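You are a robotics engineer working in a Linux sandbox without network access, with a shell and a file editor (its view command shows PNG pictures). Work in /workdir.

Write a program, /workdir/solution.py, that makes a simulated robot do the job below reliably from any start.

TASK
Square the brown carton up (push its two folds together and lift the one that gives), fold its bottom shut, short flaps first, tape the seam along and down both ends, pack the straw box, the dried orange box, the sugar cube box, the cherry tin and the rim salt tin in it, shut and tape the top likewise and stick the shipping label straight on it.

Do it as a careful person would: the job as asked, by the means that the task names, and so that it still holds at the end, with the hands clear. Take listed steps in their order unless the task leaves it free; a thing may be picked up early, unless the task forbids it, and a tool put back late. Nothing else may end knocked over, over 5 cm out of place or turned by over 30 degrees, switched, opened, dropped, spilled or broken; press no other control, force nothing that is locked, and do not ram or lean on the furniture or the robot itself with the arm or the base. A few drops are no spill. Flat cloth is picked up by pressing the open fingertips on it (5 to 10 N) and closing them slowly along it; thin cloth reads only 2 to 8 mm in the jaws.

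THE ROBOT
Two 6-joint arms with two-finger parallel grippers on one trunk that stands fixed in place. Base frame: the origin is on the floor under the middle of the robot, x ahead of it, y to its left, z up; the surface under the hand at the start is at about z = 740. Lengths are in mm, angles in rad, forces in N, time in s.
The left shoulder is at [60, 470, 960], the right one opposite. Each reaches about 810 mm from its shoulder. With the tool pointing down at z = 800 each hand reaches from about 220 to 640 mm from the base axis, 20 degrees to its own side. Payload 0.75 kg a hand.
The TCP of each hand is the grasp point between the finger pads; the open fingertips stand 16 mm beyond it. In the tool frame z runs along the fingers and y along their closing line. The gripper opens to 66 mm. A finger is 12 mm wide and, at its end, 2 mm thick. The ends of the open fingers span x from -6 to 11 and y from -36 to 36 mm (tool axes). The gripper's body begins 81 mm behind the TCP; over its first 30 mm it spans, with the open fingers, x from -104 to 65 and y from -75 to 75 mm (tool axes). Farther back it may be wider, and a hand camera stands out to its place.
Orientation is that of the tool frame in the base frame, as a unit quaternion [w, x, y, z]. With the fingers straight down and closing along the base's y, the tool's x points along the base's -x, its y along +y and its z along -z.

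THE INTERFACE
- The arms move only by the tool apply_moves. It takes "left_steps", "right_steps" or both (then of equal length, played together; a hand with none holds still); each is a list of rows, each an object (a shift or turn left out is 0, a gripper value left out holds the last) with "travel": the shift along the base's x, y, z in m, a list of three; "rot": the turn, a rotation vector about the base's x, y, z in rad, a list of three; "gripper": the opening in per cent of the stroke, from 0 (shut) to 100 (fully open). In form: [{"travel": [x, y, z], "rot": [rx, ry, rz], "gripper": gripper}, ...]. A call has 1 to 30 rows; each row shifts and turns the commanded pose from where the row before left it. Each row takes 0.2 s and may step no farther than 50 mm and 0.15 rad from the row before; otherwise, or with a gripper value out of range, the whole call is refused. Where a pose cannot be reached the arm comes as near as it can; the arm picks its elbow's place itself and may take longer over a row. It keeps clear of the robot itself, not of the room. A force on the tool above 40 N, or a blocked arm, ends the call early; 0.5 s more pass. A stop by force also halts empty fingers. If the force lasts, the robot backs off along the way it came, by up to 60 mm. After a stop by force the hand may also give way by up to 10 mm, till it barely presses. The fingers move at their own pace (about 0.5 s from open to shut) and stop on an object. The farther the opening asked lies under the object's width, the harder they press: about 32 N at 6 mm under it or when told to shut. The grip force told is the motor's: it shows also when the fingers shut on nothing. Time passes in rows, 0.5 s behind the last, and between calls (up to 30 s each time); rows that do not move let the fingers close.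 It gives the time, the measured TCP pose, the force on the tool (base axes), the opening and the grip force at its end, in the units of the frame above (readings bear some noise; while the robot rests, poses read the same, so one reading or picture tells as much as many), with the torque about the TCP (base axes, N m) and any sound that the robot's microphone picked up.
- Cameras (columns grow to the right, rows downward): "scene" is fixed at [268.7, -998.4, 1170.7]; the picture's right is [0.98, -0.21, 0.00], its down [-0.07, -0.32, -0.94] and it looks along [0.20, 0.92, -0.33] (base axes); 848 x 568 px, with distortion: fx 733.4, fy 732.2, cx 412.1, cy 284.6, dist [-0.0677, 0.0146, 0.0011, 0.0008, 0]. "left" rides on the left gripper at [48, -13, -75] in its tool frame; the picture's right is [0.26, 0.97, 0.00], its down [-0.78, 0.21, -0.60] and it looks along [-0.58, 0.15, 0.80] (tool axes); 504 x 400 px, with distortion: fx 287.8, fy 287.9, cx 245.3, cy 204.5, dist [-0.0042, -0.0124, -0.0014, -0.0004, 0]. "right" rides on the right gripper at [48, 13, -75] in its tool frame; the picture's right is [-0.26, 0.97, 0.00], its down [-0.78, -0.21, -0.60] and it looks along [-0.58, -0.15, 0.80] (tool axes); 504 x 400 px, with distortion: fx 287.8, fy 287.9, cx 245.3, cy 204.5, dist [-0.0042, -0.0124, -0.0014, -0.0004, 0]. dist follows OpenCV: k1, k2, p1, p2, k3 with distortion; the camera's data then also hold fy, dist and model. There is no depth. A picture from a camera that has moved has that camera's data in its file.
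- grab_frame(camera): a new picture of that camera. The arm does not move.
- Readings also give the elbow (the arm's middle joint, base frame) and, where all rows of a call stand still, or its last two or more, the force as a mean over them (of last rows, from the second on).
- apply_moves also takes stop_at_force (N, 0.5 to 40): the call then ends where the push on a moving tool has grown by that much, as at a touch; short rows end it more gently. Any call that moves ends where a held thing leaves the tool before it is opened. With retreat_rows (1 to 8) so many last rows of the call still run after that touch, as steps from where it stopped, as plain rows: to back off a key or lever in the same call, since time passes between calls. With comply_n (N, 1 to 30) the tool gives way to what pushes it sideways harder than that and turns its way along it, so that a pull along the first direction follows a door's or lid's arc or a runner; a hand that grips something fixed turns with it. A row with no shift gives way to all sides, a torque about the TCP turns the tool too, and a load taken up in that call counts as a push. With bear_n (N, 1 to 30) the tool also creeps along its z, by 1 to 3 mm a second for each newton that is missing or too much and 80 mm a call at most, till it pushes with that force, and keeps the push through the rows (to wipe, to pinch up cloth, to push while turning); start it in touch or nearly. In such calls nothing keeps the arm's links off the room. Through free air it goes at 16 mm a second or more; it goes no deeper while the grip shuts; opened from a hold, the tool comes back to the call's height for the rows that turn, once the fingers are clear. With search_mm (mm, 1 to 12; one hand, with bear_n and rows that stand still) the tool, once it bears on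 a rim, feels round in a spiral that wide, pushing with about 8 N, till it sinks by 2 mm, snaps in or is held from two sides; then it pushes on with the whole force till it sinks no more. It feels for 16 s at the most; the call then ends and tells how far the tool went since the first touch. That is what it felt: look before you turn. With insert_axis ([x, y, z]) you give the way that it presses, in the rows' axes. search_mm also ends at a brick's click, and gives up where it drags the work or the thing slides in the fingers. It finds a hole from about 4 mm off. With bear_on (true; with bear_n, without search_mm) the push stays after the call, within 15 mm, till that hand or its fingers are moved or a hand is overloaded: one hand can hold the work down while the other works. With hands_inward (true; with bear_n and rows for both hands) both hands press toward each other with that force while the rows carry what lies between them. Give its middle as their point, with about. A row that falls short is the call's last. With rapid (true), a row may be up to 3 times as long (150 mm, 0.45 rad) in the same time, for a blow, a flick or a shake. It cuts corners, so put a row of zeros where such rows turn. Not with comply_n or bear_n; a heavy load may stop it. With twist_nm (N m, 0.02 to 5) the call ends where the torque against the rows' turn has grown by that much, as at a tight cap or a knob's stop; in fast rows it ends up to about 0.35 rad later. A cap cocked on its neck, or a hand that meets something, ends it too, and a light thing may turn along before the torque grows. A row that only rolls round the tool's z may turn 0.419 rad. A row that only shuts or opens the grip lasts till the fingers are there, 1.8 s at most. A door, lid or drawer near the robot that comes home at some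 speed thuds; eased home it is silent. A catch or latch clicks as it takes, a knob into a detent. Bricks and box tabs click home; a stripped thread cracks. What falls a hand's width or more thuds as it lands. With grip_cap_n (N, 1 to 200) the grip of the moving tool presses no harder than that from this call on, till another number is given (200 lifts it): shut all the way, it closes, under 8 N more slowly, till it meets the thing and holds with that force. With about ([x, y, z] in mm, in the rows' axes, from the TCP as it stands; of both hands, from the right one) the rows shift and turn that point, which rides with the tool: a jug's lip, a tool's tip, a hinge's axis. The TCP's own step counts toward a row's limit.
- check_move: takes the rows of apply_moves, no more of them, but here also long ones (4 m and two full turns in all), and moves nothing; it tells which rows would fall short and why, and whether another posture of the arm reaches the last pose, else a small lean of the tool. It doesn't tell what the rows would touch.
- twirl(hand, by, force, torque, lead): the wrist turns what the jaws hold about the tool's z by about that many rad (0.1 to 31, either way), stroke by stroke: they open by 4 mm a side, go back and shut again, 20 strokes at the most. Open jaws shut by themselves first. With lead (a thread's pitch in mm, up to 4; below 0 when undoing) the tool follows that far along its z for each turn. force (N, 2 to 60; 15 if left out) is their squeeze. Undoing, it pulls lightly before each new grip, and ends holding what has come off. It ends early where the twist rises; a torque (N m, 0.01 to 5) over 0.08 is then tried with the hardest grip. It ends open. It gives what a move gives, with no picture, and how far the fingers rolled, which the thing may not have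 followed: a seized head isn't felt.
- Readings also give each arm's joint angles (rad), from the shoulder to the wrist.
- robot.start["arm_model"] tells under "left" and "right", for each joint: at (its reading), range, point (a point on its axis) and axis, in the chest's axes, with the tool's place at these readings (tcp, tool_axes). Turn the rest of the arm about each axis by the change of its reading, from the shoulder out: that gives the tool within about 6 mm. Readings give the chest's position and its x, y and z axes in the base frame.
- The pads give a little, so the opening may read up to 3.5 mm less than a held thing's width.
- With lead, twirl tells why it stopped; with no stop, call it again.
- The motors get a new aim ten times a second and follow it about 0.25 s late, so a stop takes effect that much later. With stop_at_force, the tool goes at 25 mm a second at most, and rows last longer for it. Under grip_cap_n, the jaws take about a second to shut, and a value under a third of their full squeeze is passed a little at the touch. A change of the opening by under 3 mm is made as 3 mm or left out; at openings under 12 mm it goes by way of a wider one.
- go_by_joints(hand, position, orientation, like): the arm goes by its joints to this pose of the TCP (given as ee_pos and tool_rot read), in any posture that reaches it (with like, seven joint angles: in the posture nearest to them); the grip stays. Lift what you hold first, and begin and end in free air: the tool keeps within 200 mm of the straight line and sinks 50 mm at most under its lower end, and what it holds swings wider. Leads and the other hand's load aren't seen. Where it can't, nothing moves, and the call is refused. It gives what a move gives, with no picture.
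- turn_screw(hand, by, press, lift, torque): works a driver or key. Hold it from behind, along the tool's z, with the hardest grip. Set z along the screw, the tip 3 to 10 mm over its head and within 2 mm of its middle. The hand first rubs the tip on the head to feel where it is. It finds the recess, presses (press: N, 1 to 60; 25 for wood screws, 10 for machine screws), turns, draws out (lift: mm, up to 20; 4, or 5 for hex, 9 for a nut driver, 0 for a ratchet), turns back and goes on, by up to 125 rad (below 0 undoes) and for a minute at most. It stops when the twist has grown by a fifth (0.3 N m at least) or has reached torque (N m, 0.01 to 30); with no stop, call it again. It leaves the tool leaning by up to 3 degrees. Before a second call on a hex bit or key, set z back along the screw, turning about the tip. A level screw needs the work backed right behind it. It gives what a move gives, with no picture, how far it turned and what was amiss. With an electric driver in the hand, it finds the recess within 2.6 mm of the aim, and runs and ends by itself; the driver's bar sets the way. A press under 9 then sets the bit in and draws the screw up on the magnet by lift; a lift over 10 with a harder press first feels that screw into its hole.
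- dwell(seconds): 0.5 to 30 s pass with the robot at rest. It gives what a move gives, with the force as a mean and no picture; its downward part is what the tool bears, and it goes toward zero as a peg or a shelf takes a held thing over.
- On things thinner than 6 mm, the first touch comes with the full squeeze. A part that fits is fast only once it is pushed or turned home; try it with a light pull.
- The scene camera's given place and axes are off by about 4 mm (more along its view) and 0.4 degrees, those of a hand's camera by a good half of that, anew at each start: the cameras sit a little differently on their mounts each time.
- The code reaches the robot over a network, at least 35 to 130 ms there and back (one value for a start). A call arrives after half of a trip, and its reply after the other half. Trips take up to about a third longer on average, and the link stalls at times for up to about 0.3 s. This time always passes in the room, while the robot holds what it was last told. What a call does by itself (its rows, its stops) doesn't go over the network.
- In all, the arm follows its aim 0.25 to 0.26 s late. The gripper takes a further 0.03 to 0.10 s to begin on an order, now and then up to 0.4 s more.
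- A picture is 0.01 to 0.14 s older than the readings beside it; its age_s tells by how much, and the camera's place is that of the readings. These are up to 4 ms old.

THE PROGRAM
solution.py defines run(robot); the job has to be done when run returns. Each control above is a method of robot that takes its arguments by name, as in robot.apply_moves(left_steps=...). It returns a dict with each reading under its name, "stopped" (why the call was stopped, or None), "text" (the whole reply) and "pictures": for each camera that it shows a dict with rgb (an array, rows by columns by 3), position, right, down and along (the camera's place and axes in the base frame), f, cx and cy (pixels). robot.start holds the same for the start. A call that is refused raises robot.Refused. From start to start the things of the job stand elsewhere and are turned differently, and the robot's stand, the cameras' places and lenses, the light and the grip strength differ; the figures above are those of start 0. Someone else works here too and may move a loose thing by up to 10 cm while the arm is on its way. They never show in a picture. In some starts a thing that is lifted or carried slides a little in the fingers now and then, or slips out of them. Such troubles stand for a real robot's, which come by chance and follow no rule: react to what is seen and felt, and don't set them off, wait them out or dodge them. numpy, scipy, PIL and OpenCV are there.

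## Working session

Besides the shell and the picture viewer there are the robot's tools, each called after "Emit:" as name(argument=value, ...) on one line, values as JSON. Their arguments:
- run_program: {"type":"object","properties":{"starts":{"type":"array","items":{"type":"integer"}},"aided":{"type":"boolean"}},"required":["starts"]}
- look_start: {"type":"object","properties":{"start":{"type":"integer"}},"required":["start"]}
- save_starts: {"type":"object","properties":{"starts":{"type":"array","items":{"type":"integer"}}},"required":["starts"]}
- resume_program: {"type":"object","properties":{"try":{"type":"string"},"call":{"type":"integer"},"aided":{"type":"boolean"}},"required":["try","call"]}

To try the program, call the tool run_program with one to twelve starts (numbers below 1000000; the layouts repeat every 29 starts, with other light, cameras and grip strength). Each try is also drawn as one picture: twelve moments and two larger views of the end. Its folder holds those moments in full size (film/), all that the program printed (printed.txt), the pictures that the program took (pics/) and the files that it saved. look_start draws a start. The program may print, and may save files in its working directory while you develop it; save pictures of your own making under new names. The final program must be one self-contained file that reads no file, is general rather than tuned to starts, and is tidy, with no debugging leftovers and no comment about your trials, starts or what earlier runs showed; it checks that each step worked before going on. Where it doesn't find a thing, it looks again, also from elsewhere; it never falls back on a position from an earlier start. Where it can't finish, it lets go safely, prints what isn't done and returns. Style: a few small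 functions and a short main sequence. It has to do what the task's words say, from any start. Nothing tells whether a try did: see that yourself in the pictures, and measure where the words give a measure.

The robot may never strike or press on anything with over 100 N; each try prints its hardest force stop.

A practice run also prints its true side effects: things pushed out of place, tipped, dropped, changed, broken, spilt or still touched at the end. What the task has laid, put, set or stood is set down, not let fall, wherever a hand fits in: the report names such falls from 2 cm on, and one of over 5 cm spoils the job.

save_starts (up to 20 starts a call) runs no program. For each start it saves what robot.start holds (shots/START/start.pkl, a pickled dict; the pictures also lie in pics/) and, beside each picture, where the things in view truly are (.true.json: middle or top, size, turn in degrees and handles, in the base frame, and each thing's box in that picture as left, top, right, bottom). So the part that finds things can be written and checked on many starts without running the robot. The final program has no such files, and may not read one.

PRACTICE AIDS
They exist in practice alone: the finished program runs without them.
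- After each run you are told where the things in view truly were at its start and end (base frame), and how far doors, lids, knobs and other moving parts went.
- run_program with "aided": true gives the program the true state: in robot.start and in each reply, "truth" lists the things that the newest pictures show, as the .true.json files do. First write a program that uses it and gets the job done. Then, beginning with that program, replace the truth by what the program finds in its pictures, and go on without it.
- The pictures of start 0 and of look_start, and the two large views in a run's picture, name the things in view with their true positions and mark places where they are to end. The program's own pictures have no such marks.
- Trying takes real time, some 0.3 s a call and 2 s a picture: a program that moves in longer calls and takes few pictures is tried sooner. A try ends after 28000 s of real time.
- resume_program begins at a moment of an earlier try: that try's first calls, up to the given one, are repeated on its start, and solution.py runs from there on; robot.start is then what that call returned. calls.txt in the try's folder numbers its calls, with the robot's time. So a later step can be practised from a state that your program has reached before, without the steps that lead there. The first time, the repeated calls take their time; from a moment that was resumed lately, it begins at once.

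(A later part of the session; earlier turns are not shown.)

Emit:
run_program(starts=[29,31,34,35,38,41,45,46,48,51,52,56], aided=true)

```text
start 29: the program ran to its end; ended at 1137 s after 657 calls; force stops 0; side effects: none; picture: runs/094_start29/film.png
truly, at the start (base frame, mm): brown carton middle [475.0, 35.0, 742.0], turned -90.0 degrees; straw box middle [310.0, 156.0, 753.0], turned -89.0 degrees; brown carton inside top [430.0, 35.0, 828.0], turned -90.0 degrees; dried orange box middle [402.0, 339.0, 757.0], turned -90.0 degrees; sugar cube box middle [507.0, 465.0, 755.0], turned -127.0 degrees; cherry tin middle [587.0, 300.0, 760.0], turned 159.0 degrees; rim salt tin middle [646.0, 207.0, 754.0], turned -94.0 degrees; shipping label middle [565.0, -505.0, 815.0], turned -90.0 degrees; brown carton back bottom flap middle [381.0, -135.0, 752.0], turned to 0.0 degrees (shut 90.0, open 0.0); brown carton front bottom flap middle [381.0, 35.0, 742.0], turned to 0.0 degrees (shut 90.0, open 0.0); brown carton left bottom flap middle [385.0, 70.0, 749.0], turned to 0.0 degrees (shut 90.0, open 0.0); brown carton right bottom flap middle [385.0, -170.0, 745.0], turned to -0.0 degrees (shut 90.0, open 0.0); brown carton back wall middle [475.0, -135.0, 752.0], turned to 178.0 degrees (shut 90.0, open 0.0); brown carton left wall middle [475.0, 70.0, 749.0], turned to 2.0 degrees (shut 90.0, open 0.0); brown carton right wall middle [475.0, -170.0, 745.0], turned to 2.0 degrees (shut 90.0, open 0.0); brown carton back top flap middle [569.0, -135.0, 752.0], turned to 0.0 degrees (shut 90.0, open 0.0)
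truly, at the end (base frame, mm): brown carton middle [386.0, -126.0, 792.0], turned 153.0 degrees; shipping label middle [371.0, -90.0, 845.0], turned 58.0 degrees; red tape gun middle [521.0, -372.0, 769.0], turned -5.0 degrees; grooved post middle [343.0, -765.0, 797.0], turned 0.0 degrees; label feeder middle [591.0, -505.0, 777.0], turned -90.0 degrees
truly, parts that move: brown carton back bottom flap turns from 90 (shut) to 0 (open) degrees: 0 at the start, 0 to 90.3 on the way, 90 at the end; brown carton front bottom flap turns from 90 (shut) to 0 (open) degrees: 0 at the start, -0.2 to 90.3 on the way, 90 at the end; brown carton left bottom flap turns from 90 (shut) to 0 (open) degrees: 0 at the start, 0 to 126.9 on the way, 89.7 at the end; brown carton right bottom flap turns from 90 (shut) to 0 (open) degrees: -0 at the start, -0 to 127.1 on the way, 89.7 at the end; brown carton back wall turns from 90 (shut) to 0 (open) degrees: 178 at the start, 45 to 178 on the way, 92.3 at the end; brown carton left wall turns from 90 (shut) to 0 (open) degrees: 2 at the start, 2 to 135 on the way, 87.7 at the end; brown carton right wall turns from 90 (shut) to 0 (open) degrees: 2 at the start, 2 to 135 on the way, 87.7 at the end; brown carton back top flap turns from 90 (shut) to 0 (open) degrees: 0 at the start, 0 to 90.3 on the way, 89.9 at the end
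label off by 20.045407171142156 5.163347095978155
The carton is packed, taped and labelled. ['taped2 at call 567']

start 31: the program ran to its end; ended at 1459 s after 791 calls; force stops 0; side effects: none; picture: runs/094_start31/film.png
truly, at the start (base frame, mm): brown carton middle [475.0, 85.0, 742.0], turned -90.0 degrees; straw box middle [340.0, 437.0, 753.0], turned 76.0 degrees; brown carton inside top [430.0, 85.0, 828.0], turned -90.0 degrees; dried orange box middle [640.0, 332.0, 757.0], turned -175.0 degrees; sugar cube box middle [659.0, 132.0, 755.0], turned 43.0 degrees; cherry tin middle [532.0, 462.0, 760.0], turned 172.0 degrees; rim salt tin middle [610.0, 467.0, 754.0], turned -16.0 degrees; shipping label middle [565.0, -455.0, 815.0], turned -90.0 degrees; brown carton back bottom flap middle [381.0, -85.0, 752.0], turned to 0.0 degrees (shut 90.0, open 0.0); brown carton right bottom flap middle [385.0, -120.0, 745.0], turned to -0.0 degrees (shut 90.0, open 0.0); brown carton left bottom flap middle [385.0, 120.0, 749.0], turned to 0.0 degrees (shut 90.0, open 0.0); brown carton front bottom flap middle [381.0, 85.0, 742.0], turned to 0.0 degrees (shut 90.0, open 0.0); brown carton left wall middle [475.0, 120.0, 749.0], turned to 2.0 degrees (shut 90.0, open 0.0); brown carton back wall middle [475.0, -85.0, 752.0], turned to 178.0 degrees (shut 90.0, open 0.0); brown carton left top flap middle [565.0, 120.0, 749.0], turned to 0.0 degrees (shut 90.0, open 0.0); brown carton back top flap middle [569.0, -85.0, 752.0], turned to 0.0 degrees (shut 90.0, open 0.0)
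truly, at the end (base frame, mm): brown carton middle [391.0, -135.0, 792.0], turned 158.0 degrees; shipping label middle [370.0, -92.0, 845.0], turned 59.0 degrees; red tape gun middle [379.0, -402.0, 769.0], turned 28.0 degrees; grooved post middle [343.0, -715.0, 797.0], turned 0.0 degrees; label feeder middle [591.0, -455.0, 777.0], turned -90.0 degrees; brown carton front top flap middle [407.0, -95.0, 843.0], turned to 90.1 degrees (shut 90.0, open 0.0)
truly, parts that move: brown carton back bottom flap turns from 90 (shut) to 0 (open) degrees: 0 at the start, 0 to 90.3 on the way, 90 at the end; brown carton right bottom flap turns from 90 (shut) to 0 (open) degrees: -0 at the start, -0 to 130.2 on the way, 89.7 at the end; brown carton left bottom flap turns from 90 (shut) to 0 (open) degrees: 0 at the start, 0 to 126 on the way, 89.7 at the end; brown carton front bottom flap turns from 90 (shut) to 0 (open) degrees: 0 at the start, -0.4 to 90.3 on the way, 90 at the end; brown carton left wall turns from 90 (shut) to 0 (open) degrees: 2 at the start, 2 to 135 on the way, 87.8 at the end; brown carton back wall turns from 90 (shut) to 0 (open) degrees: 178 at the start, 45 to 178 on the way, 92.2 at the end; brown carton left top flap turns from 90 (shut) to 0 (open) degrees: 0 at the start, -0.2 to 130.3 on the way, 89.9 at the end; brown carton back top flap turns from 90 (shut) to 0 (open) degrees: 0 at the start, -0.5 to 90.3 on the way, 89.9 at the end
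Trying again, as a move was cut short (stopped in row 4 (right hand): the held thing left the tool; the comman
Trying again, as a move was cut short (out of reach).
Trying again, as a move was cut short (stopped in row 4 (left hand): the held thing left the tool; the command
label off by 16.625858237158695 9.466612805380297
Stopped, as the shipping label lies askew. Not done: sticking the label on. ['taped2 at call 699']

start 34: the program ran to its end; ended at 1323 s after 795 calls; force stops 6, the hardest at 44 N; side effects: none; picture: runs/094_start34/film.png
truly, at the start (base frame, mm): brown carton middle [356.0, 146.0, 742.0], turned -75.0 degrees; straw box middle [459.0, 477.0, 753.0], turned -103.0 degrees; brown carton inside top [313.0, 134.0, 828.0], turned -75.0 degrees; dried orange box middle [324.0, 513.0, 757.0], turned 129.0 degrees; sugar cube box middle [519.0, 285.0, 755.0], turned 87.0 degrees; cherry tin middle [316.0, 348.0, 760.0], turned -109.0 degrees; rim salt tin middle [555.0, 379.0, 754.0], turned 66.0 degrees; shipping label middle [615.0, -415.0, 815.0], turned -103.0 degrees; brown carton back bottom flap middle [311.0, -43.0, 752.0], turned to 0.0 degrees (shut 90.0, open 0.0); brown carton front bottom flap middle [265.0, 121.0, 742.0], turned to 0.0 degrees (shut 90.0, open 0.0); brown carton back wall middle [401.0, -18.0, 752.0], turned to 178.0 degrees (shut 90.0, open 0.0); brown carton left bottom flap middle [260.0, 156.0, 749.0], turned to 0.0 degrees (shut 90.0, open 0.0); brown carton left wall middle [346.0, 180.0, 749.0], turned to 2.0 degrees (shut 90.0, open 0.0); brown carton back top flap middle [492.0, 7.0, 752.0], turned to 0.0 degrees (shut 90.0, open 0.0); brown carton front top flap middle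 [446.0, 171.0, 742.0], turned to 0.0 degrees (shut 90.0, open 0.0); brown carton left top flap middle [433.0, 204.0, 749.0], turned to 0.0 degrees (shut 90.0, open 0.0)
truly, at the end (base frame, mm): brown carton middle [340.0, -117.0, 792.0], turned 154.0 degrees; dried orange box middle [420.0, -102.0, 764.0], turned -26.0 degrees; shipping label middle [615.0, -415.0, 815.0], turned -103.0 degrees; grooved post middle [293.0, -665.0, 797.0], turned 0.0 degrees; pink star pane middle [380.0, -710.0, 799.0], turned -90.0 degrees; mirror pane middle [425.0, -710.0, 799.0], turned -90.0 degrees; brown carton front top flap middle [355.0, -86.0, 869.0], turned to 53.2 degrees (shut 90.0, open 0.0); grooved post middle [295.0, -753.0, 797.0], turned -90.0 degrees; blue star pane middle [470.0, -710.0, 799.0], turned -90.0 degrees; light bar middle [212.0, -715.0, 748.0], turned -90.0 degrees
truly, parts that move: brown carton back bottom flap turns from 90 (shut) to 0 (open) degrees: 0 at the start, -1.5 to 90.3 on the way, 90 at the end; brown carton front bottom flap turns from 90 (shut) to 0 (open) degrees: 0 at the start, -0.3 to 90.3 on the way, 90 at the end; brown carton back wall turns from 90 (shut) to 0 (open) degrees: 178 at the start, 45 to 178 on the way, 92.2 at the end; brown carton left bottom flap turns from 90 (shut) to 0 (open) degrees: 0 at the start, 0 to 129.1 on the way, 89.7 at the end; brown carton left wall turns from 90 (shut) to 0 (open) degrees: 2 at the start, 2 to 135 on the way, 87.8 at the end; brown carton back top flap turns from 90 (shut) to 0 (open) degrees: 0 at the start, -3.7 to 90.3 on the way, 53.3 at the end; brown carton front top flap turns from 90 (shut) to 0 (open) degrees: 0 at the start, -2.6 to 90.3 on the way, 53.2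 at the end; brown carton left top flap turns from 90 (shut) to 0 (open) degrees: 0 at the start, -0.2 to 131.5 on the way, 88.9 at the end
Trying again, as the cherry tin is not seen clearly.
Trying again, as a move was cut short (out of reach).
Trying again, as a move was cut short (stopped in row 5 (right hand): the force on the tool passed its limit a
Trying again, as a move was cut short (stopped in row 1 (right hand): the force on the tool passed its limit a
Trying again, as a move was cut short (stopped in row 1 (right hand): the force on the tool passed its limit a
Trying again, as a move was cut short (stopped in row 1 (right hand): the force on the tool passed its limit a
Trying again, as a move was cut short (stopped in row 1 (right hand): the force on the tool passed its limit a
Trying again, as a move was cut short (stopped in row 1 (right hand): the force on the tool passed its limit a
Trying again, as a long flap did not stay shut.
Stopped, as a long flap did not stay shut. Not done: shutting and taping the top; sticking the label on. ['long2222 at call 783']

start 35: the program ran to its end; ended at 1177 s after 617 calls; force stops 0; side effects: none; picture: runs/094_start35/film.png
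truly, at the start (base frame, mm): brown carton middle [402.0, -54.0, 742.0], turned -77.0 degrees; straw box middle [377.0, 319.0, 753.0], turned -81.0 degrees; brown carton inside top [359.0, -65.0, 828.0], turned -77.0 degrees; dried orange box middle [309.0, 134.0, 757.0], turned -173.0 degrees; sugar cube box middle [448.0, 216.0, 755.0], turned 85.0 degrees; cherry tin middle [577.0, 90.0, 760.0], turned -151.0 degrees; rim salt tin middle [546.0, 237.0, 754.0], turned 73.0 degrees; shipping label middle [442.0, -594.0, 815.0], turned -56.0 degrees; brown carton left wall middle [394.0, -20.0, 749.0], turned to 2.0 degrees (shut 90.0, open 0.0); brown carton left bottom flap middle [306.0, -41.0, 749.0], turned to 0.0 degrees (shut 90.0, open 0.0); brown carton front bottom flap middle [311.0, -76.0, 742.0], turned to 0.0 degrees (shut 90.0, open 0.0); brown carton left top flap middle [481.0, 0.0, 749.0], turned to 0.0 degrees (shut 90.0, open 0.0); brown carton back bottom flap middle [350.0, -241.0, 752.0], turned to 0.0 degrees (shut 90.0, open 0.0); brown carton front top flap middle [493.0, -33.0, 742.0], turned to 0.0 degrees (shut 90.0, open 0.0); brown carton back wall middle [441.0, -220.0, 752.0], turned to 178.0 degrees (shut 90.0, open 0.0); brown carton back top flap middle [532.0, -198.0, 752.0], turned to 0.0 degrees (shut 90.0, open 0.0)
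truly, at the end (base frame, mm): brown carton middle [393.0, -172.0, 792.0], turned 162.0 degrees; shipping label middle [442.0, -594.0, 815.0], turned -56.0 degrees; label feeder middle [464.0, -580.0, 777.0], turned -56.0 degrees; brown carton front top flap middle [406.0, -131.0, 843.0], turned to 90.1 degrees (shut 90.0, open 0.0); red tape gun middle [537.0, -408.0, 769.0], turned -6.0 degrees
truly, parts that move: brown carton left wall turns from 90 (shut) to 0 (open) degrees: 2 at the start, 2 to 135 on the way, 87.8 at the end; brown carton left bottom flap turns from 90 (shut) to 0 (open) degrees: 0 at the start, 0 to 128 on the way, 89.9 at the end; brown carton front bottom flap turns from 90 (shut) to 0 (open) degrees: 0 at the start, -0.6 to 90.3 on the way, 90 at the end; brown carton left top flap turns from 90 (shut) to 0 (open) degrees: 0 at the start, -1.4 to 129.5 on the way, 89.9 at the end; brown carton back bottom flap turns from 90 (shut) to 0 (open) degrees: 0 at the start, -0.6 to 90.3 on the way, 90.1 at the end; brown carton front top flap turns from 90 (shut) to 0 (open) degrees: 0 at the start, -0.4 to 90.3 on the way, 90.1 at the end; brown carton back wall turns from 90 (shut) to 0 (open) degrees: 178 at the start, 45 to 178 on the way, 92.2 at the end; brown carton back top flap turns from 90 (shut) to 0 (open) degrees: 0 at the start, -0.8 to 90.3 on the way, 90.2 at the end
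Trying again, as the carton's folds did not give.
Trying again, as the shipping label is not where it should be.
Trying again, as the shipping label is not where it should be.
Stopped, as a move was cut short (stopped in row 1 (right hand): the arm was blocked (hand on something outsid ['taped2 at call 549']

start 38: the program ran to its end; ended at 915 s after 485 calls; force stops 7, the hardest at 47 N; side effects: none; picture: runs/094_start38/film.png
truly, at the start (base frame, mm): brown carton middle [525.0, 185.0, 742.0], turned -90.0 degrees; straw box middle [383.0, 546.0, 753.0], turned -90.0 degrees; brown carton inside top [480.0, 185.0, 828.0], turned -90.0 degrees; dried orange box middle [704.0, 212.0, 757.0], turned -93.0 degrees; sugar cube box middle [499.0, 435.0, 755.0], turned 97.0 degrees; cherry tin middle [638.0, 438.0, 760.0], turned 84.0 degrees; rim salt tin middle [607.0, 576.0, 754.0], turned 11.0 degrees; shipping label middle [615.0, -355.0, 815.0], turned -90.0 degrees; brown carton back bottom flap middle [431.0, 15.0, 752.0], turned to 0.0 degrees (shut 90.0, open 0.0); brown carton right bottom flap middle [435.0, -20.0, 745.0], turned to -0.0 degrees (shut 90.0, open 0.0); brown carton front bottom flap middle [431.0, 185.0, 742.0], turned to 0.0 degrees (shut 90.0, open 0.0); brown carton back wall middle [525.0, 15.0, 752.0], turned to 178.0 degrees (shut 90.0, open 0.0); brown carton left bottom flap middle [435.0, 220.0, 749.0], turned to 0.0 degrees (shut 90.0, open 0.0); brown carton left wall middle [525.0, 220.0, 749.0], turned to 2.0 degrees (shut 90.0, open 0.0); brown carton back top flap middle [619.0, 15.0, 752.0], turned to 0.0 degrees (shut 90.0, open 0.0); brown carton front top flap middle [619.0, 185.0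, 742.0], turned to 0.0 degrees (shut 90.0, open 0.0)
truly, at the end (base frame, mm): brown carton middle [359.0, -65.0, 876.0], turned -30.0 degrees; straw box middle [383.0, 546.0, 753.0], turned -90.0 degrees; brown carton inside top [402.0, 11.0, 921.0], turned -30.0 degrees; dried orange box middle [409.0, 386.0, 757.0], turned -126.0 degrees; sugar cube box middle [499.0, 435.0, 755.0], turned 97.0 degrees; cherry tin middle [638.0, 438.0, 760.0], turned 84.0 degrees; rim salt tin middle [607.0, 576.0, 754.0], turned 11.0 degrees; shipping label middle [615.0, -355.0, 815.0], turned -90.0 degrees; grooved post middle [393.0, -615.0, 797.0], turned 0.0 degrees; grooved post middle [395.0, -703.0, 797.0], turned -90.0 degrees; pink star pane middle [480.0, -660.0, 799.0], turned -90.0 degrees; light bar middle [312.0, -665.0, 748.0], turned -90.0 degrees; mirror pane middle [525.0, -660.0, 799.0], turned -90.0 degrees; brown carton left wall middle [298.0, 70.0, 876.0], turned to 87.9 degrees (shut 90.0, open 0.0); brown carton left bottom flap middle [335.0, 47.0, 923.0], turned to 89.9 degrees (shut 90.0, open 0.0)
truly, parts that move: brown carton back bottom flap turns from 90 (shut) to 0 (open) degrees: 0 at the start, -0.4 to 90.3 on the way, 89.8 at the end; brown carton right bottom flap turns from 90 (shut) to 0 (open) degrees: -0 at the start, -0 to 125 on the way, 89.9 at the end; brown carton front bottom flap turns from 90 (shut) to 0 (open) degrees: 0 at the start, -0.3 to 90.3 on the way, 90.2 at the end; brown carton back wall turns from 90 (shut) to 0 (open) degrees: 178 at the start, 45 to 178 on the way, 92.1 at the end; brown carton left bottom flap turns from 90 (shut) to 0 (open) degrees: 0 at the start, -1.3 to 124 on the way, 89.9 at the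 end; brown carton left wall turns from 90 (shut) to 0 (open) degrees: 2 at the start, 2 to 135 on the way, 87.9 at the end; brown carton back top flap turns from 90 (shut) to 0 (open) degrees: 0 at the start, -0.1 to 4.3 on the way, 1 at the end; brown carton front top flap turns from 90 (shut) to 0 (open) degrees: 0 at the start, -1.7 to 3 on the way, -0.9 at the end
Trying again, as a move was cut short (stopped in row 8 (right hand): the force on the tool passed its limit a
Trying again, as a move was cut short (stopped in row 9 (right hand): the force on the tool passed its limit a
Trying again, as a move was cut short (stopped in row 1 (right hand): the force on the tool passed its limit a
Trying again, as a move was cut short (stopped in row 1 (right hand): the force on the tool passed its limit a
Trying again, as a move was cut short (stopped in row 1 (right hand): the force on the tool passed its limit a
Trying again, as a move was cut short (stopped in row 1 (right hand): the force on the tool passed its limit a
Trying again, as a move was cut short (stopped in row 1 (right hand): the force on the tool passed its limit a
Stopped, as the tape did not catch. Not done: shutting and taping the bottom; turning the carton upright; pack ['gun2 at call 446']

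start 41: the program ran to its end; ended at 1130 s after 601 calls; force stops 0; side effects: none; picture: runs/094_start41/film.png
truly, at the start (base frame, mm): brown carton middle [483.0, -50.0, 742.0], turned -105.0 degrees; straw box middle [305.0, 193.0, 753.0], turned -84.0 degrees; brown carton inside top [440.0, -39.0, 828.0], turned -105.0 degrees; dried orange box middle [647.0, 265.0, 757.0], turned 161.0 degrees; sugar cube box middle [479.0, 191.0, 755.0], turned 87.0 degrees; cherry tin middle [422.0, 322.0, 760.0], turned 55.0 degrees; rim salt tin middle [537.0, 365.0, 754.0], turned -148.0 degrees; shipping label middle [386.0, -570.0, 815.0], turned -115.0 degrees; brown carton back bottom flap middle [349.0, -190.0, 752.0], turned to 0.0 degrees (shut 90.0, open 0.0); brown carton front bottom flap middle [392.0, -26.0, 742.0], turned to 0.0 degrees (shut 90.0, open 0.0); brown carton left bottom flap middle [405.0, 7.0, 749.0], turned to 0.0 degrees (shut 90.0, open 0.0); brown carton right bottom flap middle [344.0, -225.0, 745.0], turned to -0.0 degrees (shut 90.0, open 0.0); brown carton back wall middle [440.0, -214.0, 752.0], turned to 178.0 degrees (shut 90.0, open 0.0); brown carton left wall middle [492.0, -16.0, 749.0], turned to 2.0 degrees (shut 90.0, open 0.0); brown carton back top flap middle [531.0, -238.0, 752.0], turned to 0.0 degrees (shut 90.0, open 0.0); brown carton front top flap middle [574.0, -74.0, 742.0], turned to 0.0 degrees (shut 90.0, open 0.0)
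truly, at the end (base frame, mm): brown carton middle [361.0, -139.0, 792.0], turned 146.0 degrees; shipping label middle [368.0, -86.0, 845.0], turned 57.0 degrees; label feeder middle [409.0, -581.0, 777.0], turned -115.0 degrees; red tape gun middle [544.0, -410.0, 769.0], turned -15.0 degrees; brown carton front top flap middle [385.0, -103.0, 843.0], turned to 90.2 degrees (shut 90.0, open 0.0)
truly, parts that move: brown carton back bottom flap turns from 90 (shut) to 0 (open) degrees: 0 at the start, 0 to 90.3 on the way, 90 at the end; brown carton front bottom flap turns from 90 (shut) to 0 (open) degrees: 0 at the start, -0.8 to 90.3 on the way, 90 at the end; brown carton left bottom flap turns from 90 (shut) to 0 (open) degrees: 0 at the start, 0 to 124.6 on the way, 89.7 at the end; brown carton right bottom flap turns from 90 (shut) to 0 (open) degrees: -0 at the start, -0 to 127.9 on the way, 89.7 at the end; brown carton back wall turns from 90 (shut) to 0 (open) degrees: 178 at the start, 45 to 178 on the way, 91.2 at the end; brown carton left wall turns from 90 (shut) to 0 (open) degrees: 2 at the start, 2 to 135 on the way, 88.8 at the end; brown carton back top flap turns from 90 (shut) to 0 (open) degrees: 0 at the start, -0.2 to 90.3 on the way, 89.9 at the end; brown carton front top flap turns from 90 (shut) to 0 (open) degrees: 0 at the start, -0.4 to 90.3 on the way, 90.2 at the end
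label off by 4.2321151478969625 0.7256965118513863
The carton is packed, taped and labelled. ['taped2 at call 515']

start 45: the program ran to its end; ended at 979 s after 584 calls; force stops 0; side effects: none; picture: runs/094_start45/film.png
truly, at the start (base frame, mm): brown carton middle [395.0, 58.0, 742.0], turned -93.0 degrees; straw box middle [354.0, 527.0, 753.0], turned -168.0 degrees; brown carton inside top [351.0, 60.0, 828.0], turned -93.0 degrees; dried orange box middle [498.0, 527.0, 757.0], turned -91.0 degrees; sugar cube box middle [434.0, 272.0, 755.0], turned -102.0 degrees; cherry tin middle [314.0, 348.0, 760.0], turned 148.0 degrees; rim salt tin middle [511.0, 336.0, 754.0], turned 175.0 degrees; shipping label middle [390.0, -481.0, 815.0], turned -124.0 degrees; brown carton front bottom flap middle [302.0, 63.0, 742.0], turned to 0.0 degrees (shut 90.0, open 0.0); brown carton left bottom flap middle [308.0, 98.0, 749.0], turned to 0.0 degrees (shut 90.0, open 0.0); brown carton back bottom flap middle [292.0, -107.0, 752.0], turned to 0.0 degrees (shut 90.0, open 0.0); brown carton left wall middle [397.0, 93.0, 749.0], turned to 2.0 degrees (shut 90.0, open 0.0); brown carton back wall middle [385.0, -112.0, 752.0], turned to 178.0 degrees (shut 90.0, open 0.0); brown carton front top flap middle [489.0, 52.0, 742.0], turned to 0.0 degrees (shut 90.0, open 0.0); brown carton left top flap middle [487.0, 87.0, 749.0], turned to 0.0 degrees (shut 90.0, open 0.0); brown carton back top flap middle [479.0, -118.0, 752.0], turned to 0.0 degrees (shut 90.0, open 0.0)
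truly, at the end (base frame, mm): brown carton middle [401.0, -58.0, 792.0], turned 175.0 degrees; cherry tin middle [314.0, 348.0, 760.0], turned 148.0 degrees; rim salt tin middle [511.0, 336.0, 754.0], turned 175.0 degrees; shipping label middle [390.0, -481.0, 815.0], turned -124.0 degrees; label feeder middle [411.0, -496.0, 777.0], turned -124.0 degrees; red tape gun middle [467.0, -308.0, 769.0], turned 2.0 degrees; grooved post middle [243.0, -715.0, 797.0], turned 0.0 degrees; brown carton back top flap middle [408.0, 115.0, 886.0], turned to 0.7 degrees (shut 90.0, open 0.0); pink star pane middle [330.0, -760.0, 799.0], turned -90.0 degrees; mirror pane middle [375.0, -760.0, 799.0], turned -90.0 degrees
truly, parts that move: brown carton front bottom flap turns from 90 (shut) to 0 (open) degrees: 0 at the start, -0.4 to 90.3 on the way, 90.1 at the end; brown carton left bottom flap turns from 90 (shut) to 0 (open) degrees: 0 at the start, 0 to 124.3 on the way, 89.8 at the end; brown carton back bottom flap turns from 90 (shut) to 0 (open) degrees: 0 at the start, -0.3 to 90.3 on the way, 90.1 at the end; brown carton left wall turns from 90 (shut) to 0 (open) degrees: 2 at the start, 2 to 135 on the way, 87.7 at the end; brown carton back wall turns from 90 (shut) to 0 (open) degrees: 178 at the start, 45 to 178 on the way, 92.3 at the end; brown carton front top flap turns from 90 (shut) to 0 (open) degrees: 0 at the start, -0.2 to 5.8 on the way, 0.7 at the end; brown carton left top flap turns from 90 (shut) to 0 (open) degrees: 0 at the start, -0.8 to 0 on the way, -0.8 at the end; brown carton back top flap turns from 90 (shut) to 0 (open) degrees: 0 at the start, 0 to 1.6 on the way, 0.7 at the end
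Trying again, as the carton's folds did not give.
Trying again, as the carton's folds did not give.
Trying again, as a move was cut short (out of reach).
Trying again, as a move was cut short (out of reach).
Trying again, as a move was cut short (out of reach).
Trying again, as a move was cut short (out of reach).
Stopped, as a move was cut short (out of reach). Not done: packing the five things; shutting and taping the to ['upright at call 344']

start 46: the program ran to its end; ended at 523 s after 274 calls; force stops 0; side effects: kit carton right bottom is still touched; picture: runs/094_start46/film.png
truly, at the start (base frame, mm): brown carton middle [448.0, 111.0, 742.0], turned -108.0 degrees; straw box middle [476.0, 555.0, 753.0], turned -27.0 degrees; brown carton inside top [405.0, 125.0, 828.0], turned -108.0 degrees; dried orange box middle [336.0, 322.0, 757.0], turned -80.0 degrees; sugar cube box middle [629.0, 339.0, 755.0], turned 85.0 degrees; cherry tin middle [355.0, 502.0, 760.0], turned -154.0 degrees; rim salt tin middle [518.0, 297.0, 754.0], turned -115.0 degrees; shipping label middle [478.0, -448.0, 815.0], turned -82.0 degrees; brown carton back bottom flap middle [307.0, -22.0, 752.0], turned to 0.0 degrees (shut 90.0, open 0.0); brown carton back wall middle [396.0, -51.0, 752.0], turned to 178.0 degrees (shut 90.0, open 0.0); brown carton right bottom flap middle [300.0, -57.0, 745.0], turned to -0.0 degrees (shut 90.0, open 0.0); brown carton front bottom flap middle [359.0, 140.0, 742.0], turned to 0.0 degrees (shut 90.0, open 0.0); brown carton back top flap middle [486.0, -79.0, 752.0], turned to 0.0 degrees (shut 90.0, open 0.0); brown carton left bottom flap middle [373.0, 172.0, 749.0], turned to 0.0 degrees (shut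 90.0, open 0.0); brown carton left wall middle [459.0, 145.0, 749.0], turned to 2.0 degrees (shut 90.0, open 0.0); brown carton front top flap middle [537.0, 83.0, 742.0], turned to 0.0 degrees (shut 90.0, open 0.0)
truly, at the end (base frame, mm): brown carton middle [369.0, 44.0, 742.0], turned -138.0 degrees; straw box middle [476.0, 555.0, 753.0], turned -27.0 degrees; brown carton inside top [339.0, 78.0, 828.0], turned -138.0 degrees; dried orange box middle [336.0, 322.0, 757.0], turned -80.0 degrees; sugar cube box middle [428.0, 338.0, 755.0], turned 107.0 degrees; cherry tin middle [355.0, 502.0, 760.0], turned -154.0 degrees; rim salt tin middle [526.0, 322.0, 754.0], turned -112.0 degrees; shipping label middle [478.0, -448.0, 815.0], turned -82.0 degrees; grooved post middle [293.0, -665.0, 797.0], turned 0.0 degrees; label feeder middle [504.0, -445.0, 777.0], turned -82.0 degrees; brown carton left bottom flap middle [384.0, 179.0, 827.0], turned to 0.1 degrees (shut 90.0, open 0.0); brown carton back bottom flap middle [276.0, 87.0, 910.0], turned to 0.4 degrees (shut 90.0, open 0.0); pink star pane middle [380.0, -710.0, 799.0], turned -90.0 degrees; brown carton right top flap middle [324.0, -117.0, 826.0], turned to 0.1 degrees (shut 90.0, open 0.0); mirror pane middle [425.0, -710.0, 799.0], turned -90.0 degrees; grooved post middle [295.0, -753.0, 797.0], turned -90.0 degrees
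truly, parts that move: brown carton back bottom flap turns from 90 (shut) to 0 (open) degrees: 0 at the start, 0 to 0.4 on the way, 0.4 at the end; brown carton back wall turns from 90 (shut) to 0 (open) degrees: 178 at the start, 45 to 178 on the way, 103.6 at the end; brown carton right bottom flap turns from 90 (shut) to 0 (open) degrees: -0 at the start, -0.1 to 1.9 on the way, 1.7 at the end; brown carton front bottom flap turns from 90 (shut) to 0 (open) degrees: 0 at the start, 0 to 0.9 on the way, 0.9 at the end; brown carton back top flap turns from 90 (shut) to 0 (open) degrees: 0 at the start, 0 to 0.1 on the way, 0.1 at the end; brown carton left bottom flap turns from 90 (shut) to 0 (open) degrees: 0 at the start, 0 to 0.1 on the way, 0.1 at the end; brown carton left wall turns from 90 (shut) to 0 (open) degrees: 2 at the start, 2 to 135 on the way, 76.4 at the end; brown carton front top flap turns from 90 (shut) to 0 (open) degrees: 0 at the start, 0 to 1 on the way, 1 at the end
Trying again, as the carton's folds did not give.
Trying again, as the carton's folds did not give.
Trying again, as the carton was not found where it should be.
Trying again, as a move was cut short (out of reach).
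Stopped, as a move was cut short (out of reach). Not done: squaring the carton up; shutting and taping the bot ['square at call 219']

start 48: the program ran to its end; ended at 1166 s after 660 calls; force stops 0; side effects: none; picture: runs/094_start48/film.png
truly, at the start (base frame, mm): brown carton middle [375.0, -15.0, 742.0], turned -90.0 degrees; straw box middle [330.0, 192.0, 753.0], turned -117.0 degrees; brown carton inside top [330.0, -15.0, 828.0], turned -90.0 degrees; dried orange box middle [557.0, 307.0, 757.0], turned -117.0 degrees; sugar cube box middle [553.0, -103.0, 755.0], turned -68.0 degrees; cherry tin middle [418.0, 332.0, 760.0], turned 9.0 degrees; rim salt tin middle [458.0, 171.0, 754.0], turned -150.0 degrees; shipping label middle [465.0, -555.0, 815.0], turned -90.0 degrees; brown carton back bottom flap middle [281.0, -185.0, 752.0], turned to 0.0 degrees (shut 90.0, open 0.0); brown carton left bottom flap middle [285.0, 20.0, 749.0], turned to 0.0 degrees (shut 90.0, open 0.0); brown carton front bottom flap middle [281.0, -15.0, 742.0], turned to 0.0 degrees (shut 90.0, open 0.0); brown carton left wall middle [375.0, 20.0, 749.0], turned to 2.0 degrees (shut 90.0, open 0.0); brown carton back wall middle [375.0, -185.0, 752.0], turned to 178.0 degrees (shut 90.0, open 0.0); brown carton right bottom flap middle [285.0, -220.0, 745.0], turned to -0.0 degrees (shut 90.0, open 0.0); brown carton right wall middle [375.0, -220.0, 745.0], turned to 2.0 degrees (shut 90.0, open 0.0); brown carton left top flap middle [465.0, 20.0, 749.0], turned to 0.0 degrees (shut 90.0, open 0.0)
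truly, at the end (base frame, mm): brown carton middle [379.0, -113.0, 792.0], turned 146.0 degrees; shipping label middle [366.0, -88.0, 845.0], turned 54.0 degrees; red tape gun middle [410.0, -403.0, 769.0], turned 20.0 degrees; label feeder middle [491.0, -555.0, 777.0], turned -90.0 degrees
truly, parts that move: brown carton back bottom flap turns from 90 (shut) to 0 (open) degrees: 0 at the start, -1.5 to 90.3 on the way, 90 at the end; brown carton left bottom flap turns from 90 (shut) to 0 (open) degrees: 0 at the start, 0 to 127.5 on the way, 89.7 at the end; brown carton front bottom flap turns from 90 (shut) to 0 (open) degrees: 0 at the start, -1.5 to 90.3 on the way, 90 at the end; brown carton left wall turns from 90 (shut) to 0 (open) degrees: 2 at the start, 2 to 135 on the way, 87.7 at the end; brown carton back wall turns from 90 (shut) to 0 (open) degrees: 178 at the start, 45 to 178 on the way, 92.3 at the end; brown carton right bottom flap turns from 90 (shut) to 0 (open) degrees: -0 at the start, -0 to 128.3 on the way, 89.7 at the end; brown carton right wall turns from 90 (shut) to 0 (open) degrees: 2 at the start, 2 to 135 on the way, 87.7 at the end; brown carton left top flap turns from 90 (shut) to 0 (open) degrees: 0 at the start, 0 to 128 on the way, 89.8 at the end
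Trying again, as a move was cut short (stopped in row 5 (left hand): the held thing left the tool; the command
label off by 31.043834549273267 2.1688777444091167
The carton is packed, taped and labelled. ['taped2 at call 566']

start 51: the program ran to its end; ended at 922 s after 504 calls; force stops 0; side effects: none; picture: runs/094_start51/film.png
truly, at the start (base frame, mm): brown carton middle [384.0, 65.0, 742.0], turned -91.0 degrees; straw box middle [290.0, 330.0, 753.0], turned 101.0 degrees; brown carton inside top [339.0, 66.0, 828.0], turned -91.0 degrees; dried orange box middle [400.0, 282.0, 757.0], turned -82.0 degrees; sugar cube box middle [592.0, 18.0, 755.0], turned 6.0 degrees; cherry tin middle [464.0, 395.0, 760.0], turned -110.0 degrees; rim salt tin middle [341.0, 496.0, 754.0], turned -61.0 degrees; shipping label middle [553.0, -491.0, 815.0], turned -85.0 degrees; grooved post middle [293.0, -715.0, 797.0], turned 0.0 degrees; pink star pane middle [380.0, -760.0, 799.0], turned -90.0 degrees; mirror pane middle [425.0, -760.0, 799.0], turned -90.0 degrees; blue star pane middle [470.0, -760.0, 799.0], turned -90.0 degrees; grooved post middle [295.0, -803.0, 797.0], turned -90.0 degrees; pane holder middle [425.0, -760.0, 756.0], turned -90.0 degrees; brown carton left bottom flap middle [295.0, 102.0, 749.0], turned to 0.0 degrees (shut 90.0, open 0.0); brown carton left wall middle [385.0, 100.0, 749.0], turned to 2.0 degrees (shut 90.0, open 0.0)
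truly, at the end (base frame, mm): brown carton middle [372.0, -148.0, 792.0], turned 148.0 degrees; shipping label middle [553.0, -491.0, 815.0], turned -85.0 degrees; brown carton front top flap middle [372.0, -148.0, 886.0], turned to -0.7 degrees (shut 90.0, open 0.0); grooved post middle [293.0, -715.0, 797.0], turned 0.0 degrees; red tape gun middle [483.0, -301.0, 769.0], turned 3.0 degrees; label feeder middle [579.0, -489.0, 777.0], turned -85.0 degrees; pink star pane middle [380.0, -760.0, 799.0], turned -90.0 degrees
truly, parts that move: brown carton left bottom flap turns from 90 (shut) to 0 (open) degrees: 0 at the start, 0 to 127.1 on the way, 89.7 at the end; brown carton left wall turns from 90 (shut) to 0 (open) degrees: 2 at the start, 2 to 135 on the way, 87.7 at the end; brown carton left top flap turns from 90 (shut) to 0 (open) degrees: 0 at the start, -0.6 to 129.1 on the way, 77 at the end; brown carton front bottom flap turns from 90 (shut) to 0 (open) degrees: 0 at the start, -0.4 to 90.3 on the way, 90 at the end; brown carton front top flap turns from 90 (shut) to 0 (open) degrees: 0 at the start, -0.7 to 4.7 on the way, -0.7 at the end; brown carton back wall turns from 90 (shut) to 0 (open) degrees: 178 at the start, 45 to 178 on the way, 92.3 at the end; brown carton right wall turns from 90 (shut) to 0 (open) degrees: 2 at the start, 2 to 135 on the way, 87.7 at the end; brown carton back bottom flap turns from 90 (shut) to 0 (open) degrees: 0 at the start, -0.5 to 90.3 on the way, 90 at the end
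Trying again, as a move was cut short (out of reach).
Trying again, as the carton was not found where it should be.
Stopped, as the carton was not found where it should be. Not done: shutting and taping the top; sticking the l ['short2 at call 452']

start 52: the program ran to its end; ended at 1157 s after 669 calls; force stops 2, the hardest at 40 N; side effects: none; picture: runs/094_start52/film.png
truly, at the start (base frame, mm): brown carton middle [419.0, 48.0, 742.0], turned -80.0 degrees; straw box middle [474.0, 445.0, 753.0], turned -177.0 degrees; brown carton inside top [375.0, 41.0, 828.0], turned -80.0 degrees; dried orange box middle [308.0, 374.0, 757.0], turned -112.0 degrees; sugar cube box middle [508.0, 307.0, 755.0], turned -135.0 degrees; cherry tin middle [602.0, 396.0, 760.0], turned 83.0 degrees; rim salt tin middle [401.0, 307.0, 754.0], turned 169.0 degrees; shipping label middle [407.0, -463.0, 815.0], turned -108.0 degrees; brown carton front bottom flap middle [327.0, 32.0, 742.0], turned to 0.0 degrees (shut 90.0, open 0.0); brown carton back bottom flap middle [355.0, -135.0, 752.0], turned to 0.0 degrees (shut 90.0, open 0.0); brown carton left bottom flap middle [325.0, 68.0, 749.0], turned to 0.0 degrees (shut 90.0, open 0.0); brown carton back wall middle [448.0, -119.0, 752.0], turned to 178.0 degrees (shut 90.0, open 0.0); brown carton left wall middle [413.0, 83.0, 749.0], turned to 2.0 degrees (shut 90.0, open 0.0); brown carton front top flap middle [512.0, 64.0, 742.0], turned to 0.0 degrees (shut 90.0, open 0.0); brown carton back top flap middle [540.0, -104.0, 752.0], turned to 0.0 degrees (shut 90.0, open 0.0); brown carton left top flap middle [502.0, 98.0, 749.0], turned to 0.0 degrees (shut 90.0, open 0.0)
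truly, at the end (base frame, mm): brown carton middle [362.0, -150.0, 792.0], turned 145.0 degrees; shipping label middle [369.0, -97.0, 845.0], turned 53.0 degrees; label feeder middle [432.0, -471.0, 777.0], turned -108.0 degrees; grooved post middle [293.0, -715.0, 797.0], turned 0.0 degrees; brown carton front top flap middle [387.0, -115.0, 843.0], turned to 90.2 degrees (shut 90.0, open 0.0); red tape gun middle [509.0, -308.0, 769.0], turned -7.0 degrees; pink star pane middle [380.0, -760.0, 799.0], turned -90.0 degrees
truly, parts that move: brown carton front bottom flap turns from 90 (shut) to 0 (open) degrees: 0 at the start, -1.4 to 90.3 on the way, 90 at the end; brown carton back bottom flap turns from 90 (shut) to 0 (open) degrees: 0 at the start, -1.5 to 90.3 on the way, 90 at the end; brown carton left bottom flap turns from 90 (shut) to 0 (open) degrees: 0 at the start, 0 to 127.2 on the way, 89.7 at the end; brown carton back wall turns from 90 (shut) to 0 (open) degrees: 178 at the start, 45 to 178 on the way, 92.2 at the end; brown carton left wall turns from 90 (shut) to 0 (open) degrees: 2 at the start, 2 to 135 on the way, 87.8 at the end; brown carton front top flap turns from 90 (shut) to 0 (open) degrees: 0 at the start, -0.1 to 90.3 on the way, 90.2 at the end; brown carton back top flap turns from 90 (shut) to 0 (open) degrees: 0 at the start, -0.8 to 90.3 on the way, 89.9 at the end; brown carton left top flap turns from 90 (shut) to 0 (open) degrees: 0 at the start, -1 to 130.7 on the way, 90 at the end
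Trying again, as a move was cut short (stopped in row 12 (right hand): the arm was blocked (hand on something 
Trying again, as a move was cut short (stopped in row 6 (left hand): the force on the tool passed its limit at
Trying again, as a move was cut short (stopped in row 4 (left hand): the force on the tool passed its limit at
label off by 3.885640735144272 2.0347062865636403
The carton is packed, taped and labelled. ['taped2 at call 582']

start 56: the program ran to its end; ended at 908 s after 538 calls; force stops 0; side effects: none; picture: runs/094_start56/film.png
truly, at the start (base frame, mm): brown carton middle [425.0, 85.0, 742.0], turned -90.0 degrees; straw box middle [311.0, 427.0, 753.0], turned -56.0 degrees; brown carton inside top [380.0, 85.0, 828.0], turned -90.0 degrees; dried orange box middle [594.0, 313.0, 757.0], turned 64.0 degrees; sugar cube box middle [599.0, 57.0, 755.0], turned 78.0 degrees; cherry tin middle [308.0, 265.0, 760.0], turned 136.0 degrees; rim salt tin middle [459.0, 450.0, 754.0], turned -50.0 degrees; shipping label middle [515.0, -455.0, 815.0], turned -90.0 degrees; brown carton back bottom flap middle [331.0, -85.0, 752.0], turned to 0.0 degrees (shut 90.0, open 0.0); brown carton back wall middle [425.0, -85.0, 752.0], turned to 178.0 degrees (shut 90.0, open 0.0); brown carton right bottom flap middle [335.0, -120.0, 745.0], turned to -0.0 degrees (shut 90.0, open 0.0); brown carton right wall middle [425.0, -120.0, 745.0], turned to 2.0 degrees (shut 90.0, open 0.0); brown carton front bottom flap middle [331.0, 85.0, 742.0], turned to 0.0 degrees (shut 90.0, open 0.0); brown carton left bottom flap middle [335.0, 120.0, 749.0], turned to 0.0 degrees (shut 90.0, open 0.0); brown carton left wall middle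 [425.0, 120.0, 749.0], turned to 2.0 degrees (shut 90.0, open 0.0); brown carton back top flap middle [519.0, -85.0, 752.0], turned to 0.0 degrees (shut 90.0, open 0.0)
truly, at the end (base frame, mm): brown carton middle [409.0, -59.0, 792.0], turned 175.0 degrees; cherry tin middle [308.0, 265.0, 760.0], turned 136.0 degrees; shipping label middle [515.0, -455.0, 815.0], turned -90.0 degrees; grooved post middle [293.0, -715.0, 797.0], turned 0.0 degrees; red tape gun middle [468.0, -313.0, 769.0], turned 5.0 degrees; label feeder middle [541.0, -455.0, 777.0], turned -90.0 degrees; brown carton back top flap middle [419.0, 114.0, 886.0], turned to 0.7 degrees (shut 90.0, open 0.0); pink star pane middle [380.0, -760.0, 799.0], turned -90.0 degrees
truly, parts that move: brown carton back bottom flap turns from 90 (shut) to 0 (open) degrees: 0 at the start, -0.1 to 90.3 on the way, 90.1 at the end; brown carton back wall turns from 90 (shut) to 0 (open) degrees: 178 at the start, 45 to 178 on the way, 92.2 at the end; brown carton right bottom flap turns from 90 (shut) to 0 (open) degrees: -0 at the start, -0 to 130.4 on the way, 89.8 at the end; brown carton right wall turns from 90 (shut) to 0 (open) degrees: 2 at the start, 2 to 135 on the way, 87.8 at the end; brown carton front bottom flap turns from 90 (shut) to 0 (open) degrees: 0 at the start, -0.3 to 90.3 on the way, 90.1 at the end; brown carton left bottom flap turns from 90 (shut) to 0 (open) degrees: 0 at the start, 0 to 124.8 on the way, 89.8 at the end; brown carton left wall turns from 90 (shut) to 0 (open) degrees: 2 at the start, 2 to 135 on the way, 87.8 at the end; brown carton back top flap turns from 90 (shut) to 0 (open) degrees: 0 at the start, -0.2 to 0.8 on the way, 0.7 at the end
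Trying again, as the carton's folds did not give.
Trying again, as a move was cut short (out of reach).
Trying again, as a move was cut short (out of reach).
Trying again, as a move was cut short (out of reach).
Trying again, as a move was cut short (out of reach).
Stopped, as a move was cut short (out of reach). Not done: packing the five things; shutting and taping the to ['upright at call 323']
```

```bash
cd /workdir; cat > tr.sh <<'EOF'
#!/bin/bash
# tr.sh run_start [before] [max lines] [width]
grep -B${2:-5} "^Trying\|^Stopped" runs/$1/log.txt | grep -v "^Trying\|^--" | sed 's/the commanded pose is now the measured one//; s/(the readings are from after the stop)//; s/approached as far as the arm can//; s/front \[/[/; s/\.0\([],]\)/\1/g' | cut -c1-${4:-200} | head -${3:-40}
EOF
chmod +x tr.sh; for s in 45 56 51; do echo "--- $s"; grep -B3 ">>.*out of reach" runs/094_start$s/log.txt | cut -c1-260 | head -9; done; for s in 31 34 46; do echo "--- $s"; grep -B2 ">>.*out of reach" runs/094_start$s/log.txt | cut -c1-260 | head -9; done
```

```text
--- 45
#398 sugar  left true [387.0, -7.0, 761.0] -4.0 tilt 4  w 59.1 e [ 0.5 -1.7  0.7] F [-1.  3. -7.]
  inside sugar cube box 0.081
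#404 cherry seen true [314.0, 348.0, 760.0] 148.0 tilt 0  est [323.5 345.3  31. ] score 0.51 m 0.62
  #409 >> ["left hand out of reach, approached as far as the arm can: row 1 (row 1: the arm would meet the robot's body; short by 3.0 mm and 0.017 rad)"]
--
[52. 52. 40.]
#435 cherry seen true [314.0, 348.0, 760.0] 148.0 tilt 0  est [323.1 345.3  -9.1] score 0.48 m 0.59
#445 cherry seen true [314.0, 348.0, 760.0] 148.0 tilt 0  est [323.1 345.1  -3. ] score 0.48 m 0.59
  #450 >> ["left hand out of reach, approached as far as the arm can: row 2 (row 2: the arm would meet the robot's body; short by 10.0 mm and 0.0 rad)"]
--- 56
#380 sugar  left true [398.0, -7.0, 761.0] 174.0 tilt 4  w 59.4 e [-0.3 -0.8 -1.2] F [-0.  1. -6.]
  inside sugar cube box 0.079
#386 cherry seen true [308.0, 265.0, 760.0] 136.0 tilt 0  est [306.3 263.3 -15.7] score 0.35 m 0.50
  #390 >> ["left hand out of reach, approached as far as the arm can: row 1 (row 1: the arm would meet the robot's body; short by 3.0 mm and 0.0 rad)"]
--
#413 cherry seen true [308.0, 265.0, 760.0] 136.0 tilt 0  est [306.8 265.7  30.9] score 0.52 m 0.53
[52. 52. 40.]
#416 cherry seen true [308.0, 265.0, 760.0] 136.0 tilt 0  est [306.  263.7  21. ] score 0.37 m 0.53
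  #421 >> ["left hand out of reach, approached as far as the arm can: row 1 (row 1: the arm would meet the robot's body; short by 4.0 mm and 0.0 rad)"]
--- 51
#455 located [411.7 -28.2 792.8] 3.5 sq 87.6 [ 0 78  0 78] m 0.78 | #455  =
#461 pinched 2.3 front [328.0, -39.0, 793.0] 93.0 90 in [414.0, -34.0, 748.0] 93.0 fB=90 lB=90 lT=77 lw=87.7 rT=77 rw=87.7
#465 swivelled front [372.0, -148.0, 792.0] 148.0 90 in [418.0, -74.0, 748.0] 148.0 fB=90 lB=90 lT=77 lw=87.7 rT=77 rw=87.7
  #466 >> ["right hand out of reach, approached as far as the arm can: row 1 (row 1: the arm can't take that pose from this posture; short by 0.0 mm and 0.052 rad)"]
--- 31
#275 lying gun [368.0, -412.0, 769.0] 21.0 0 740.0 grip at [114.9  38.4   1.1] beta 12.3 w 0.0 F 23.6 e [-1.  0.  1.] [-0.13  0.46 -2.73] 
#277 let go gun [359.0, -424.0, 769.0] 18.0 0 740.0 grip at [121.4  55.1 142.6] beta 12.0 w 45.8 F 0.1 e [-5.  1. -0.] [-0.08  0.87 -2.8 ] 
  #280 >> ['left hand out of reach, approached as far as the arm can: row 18 (row 18: the arm is stretched; short by 4.0 mm and 0.035 rad)']
--- 34
#194 pinched 2.5 front [319.0, -16.0, 876.0] -87.0 90 in [406.0, -12.0, 921.0] -87.0 lB=75 lw=89.0 rB=77
#198 swivelled front [322.0, -129.0, 876.0] -31.0 90 in [367.0, -55.0, 921.0] -31.0 kT=-2 lB=75 lw=87.7 rB=77
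  #199 >> ["left hand out of reach, approached as far as the arm can: row 1 (row 1: the arm can't take that pose from this posture; short by 0.0 mm and 0.052 rad)"]
--- 46
#250 located [349.9  28.1 826.3] -47.7 sq 76.7 [] m 0.79 | #250  front [368.0, 44.0, 742.0] -138.0 0 in [339.0, 78.0, 828.0] -138.0 lw=76.4 rw=76.4
#252 above front [368.0, 44.0, 742.0] -138.0 0 in [339.0, 78.0, 828.0] -138.0 lw=76.4 rB=2 rw=76.4
  #253 >> ["right hand out of reach, approached as far as the arm can: row 6 (row 6: the arm would meet the robot's body; short by 10.0 mm and 0.0 rad)"]
--
#263 located [351.5  27.3 826.3] -47.6 sq 76.6 [] m 0.65 | #263  front [369.0, 44.0, 742.0] -138.0 0 in [339.0, 78.0, 828.0] -138.0 lw=76.4 rB=2 rw=76.4
#265 above =
  #266 >> ["right hand out of reach, approached as far as the arm can: row 6 (row 6: the arm would meet the robot's body; short by 10.0 mm and 0.0 rad)"]
```

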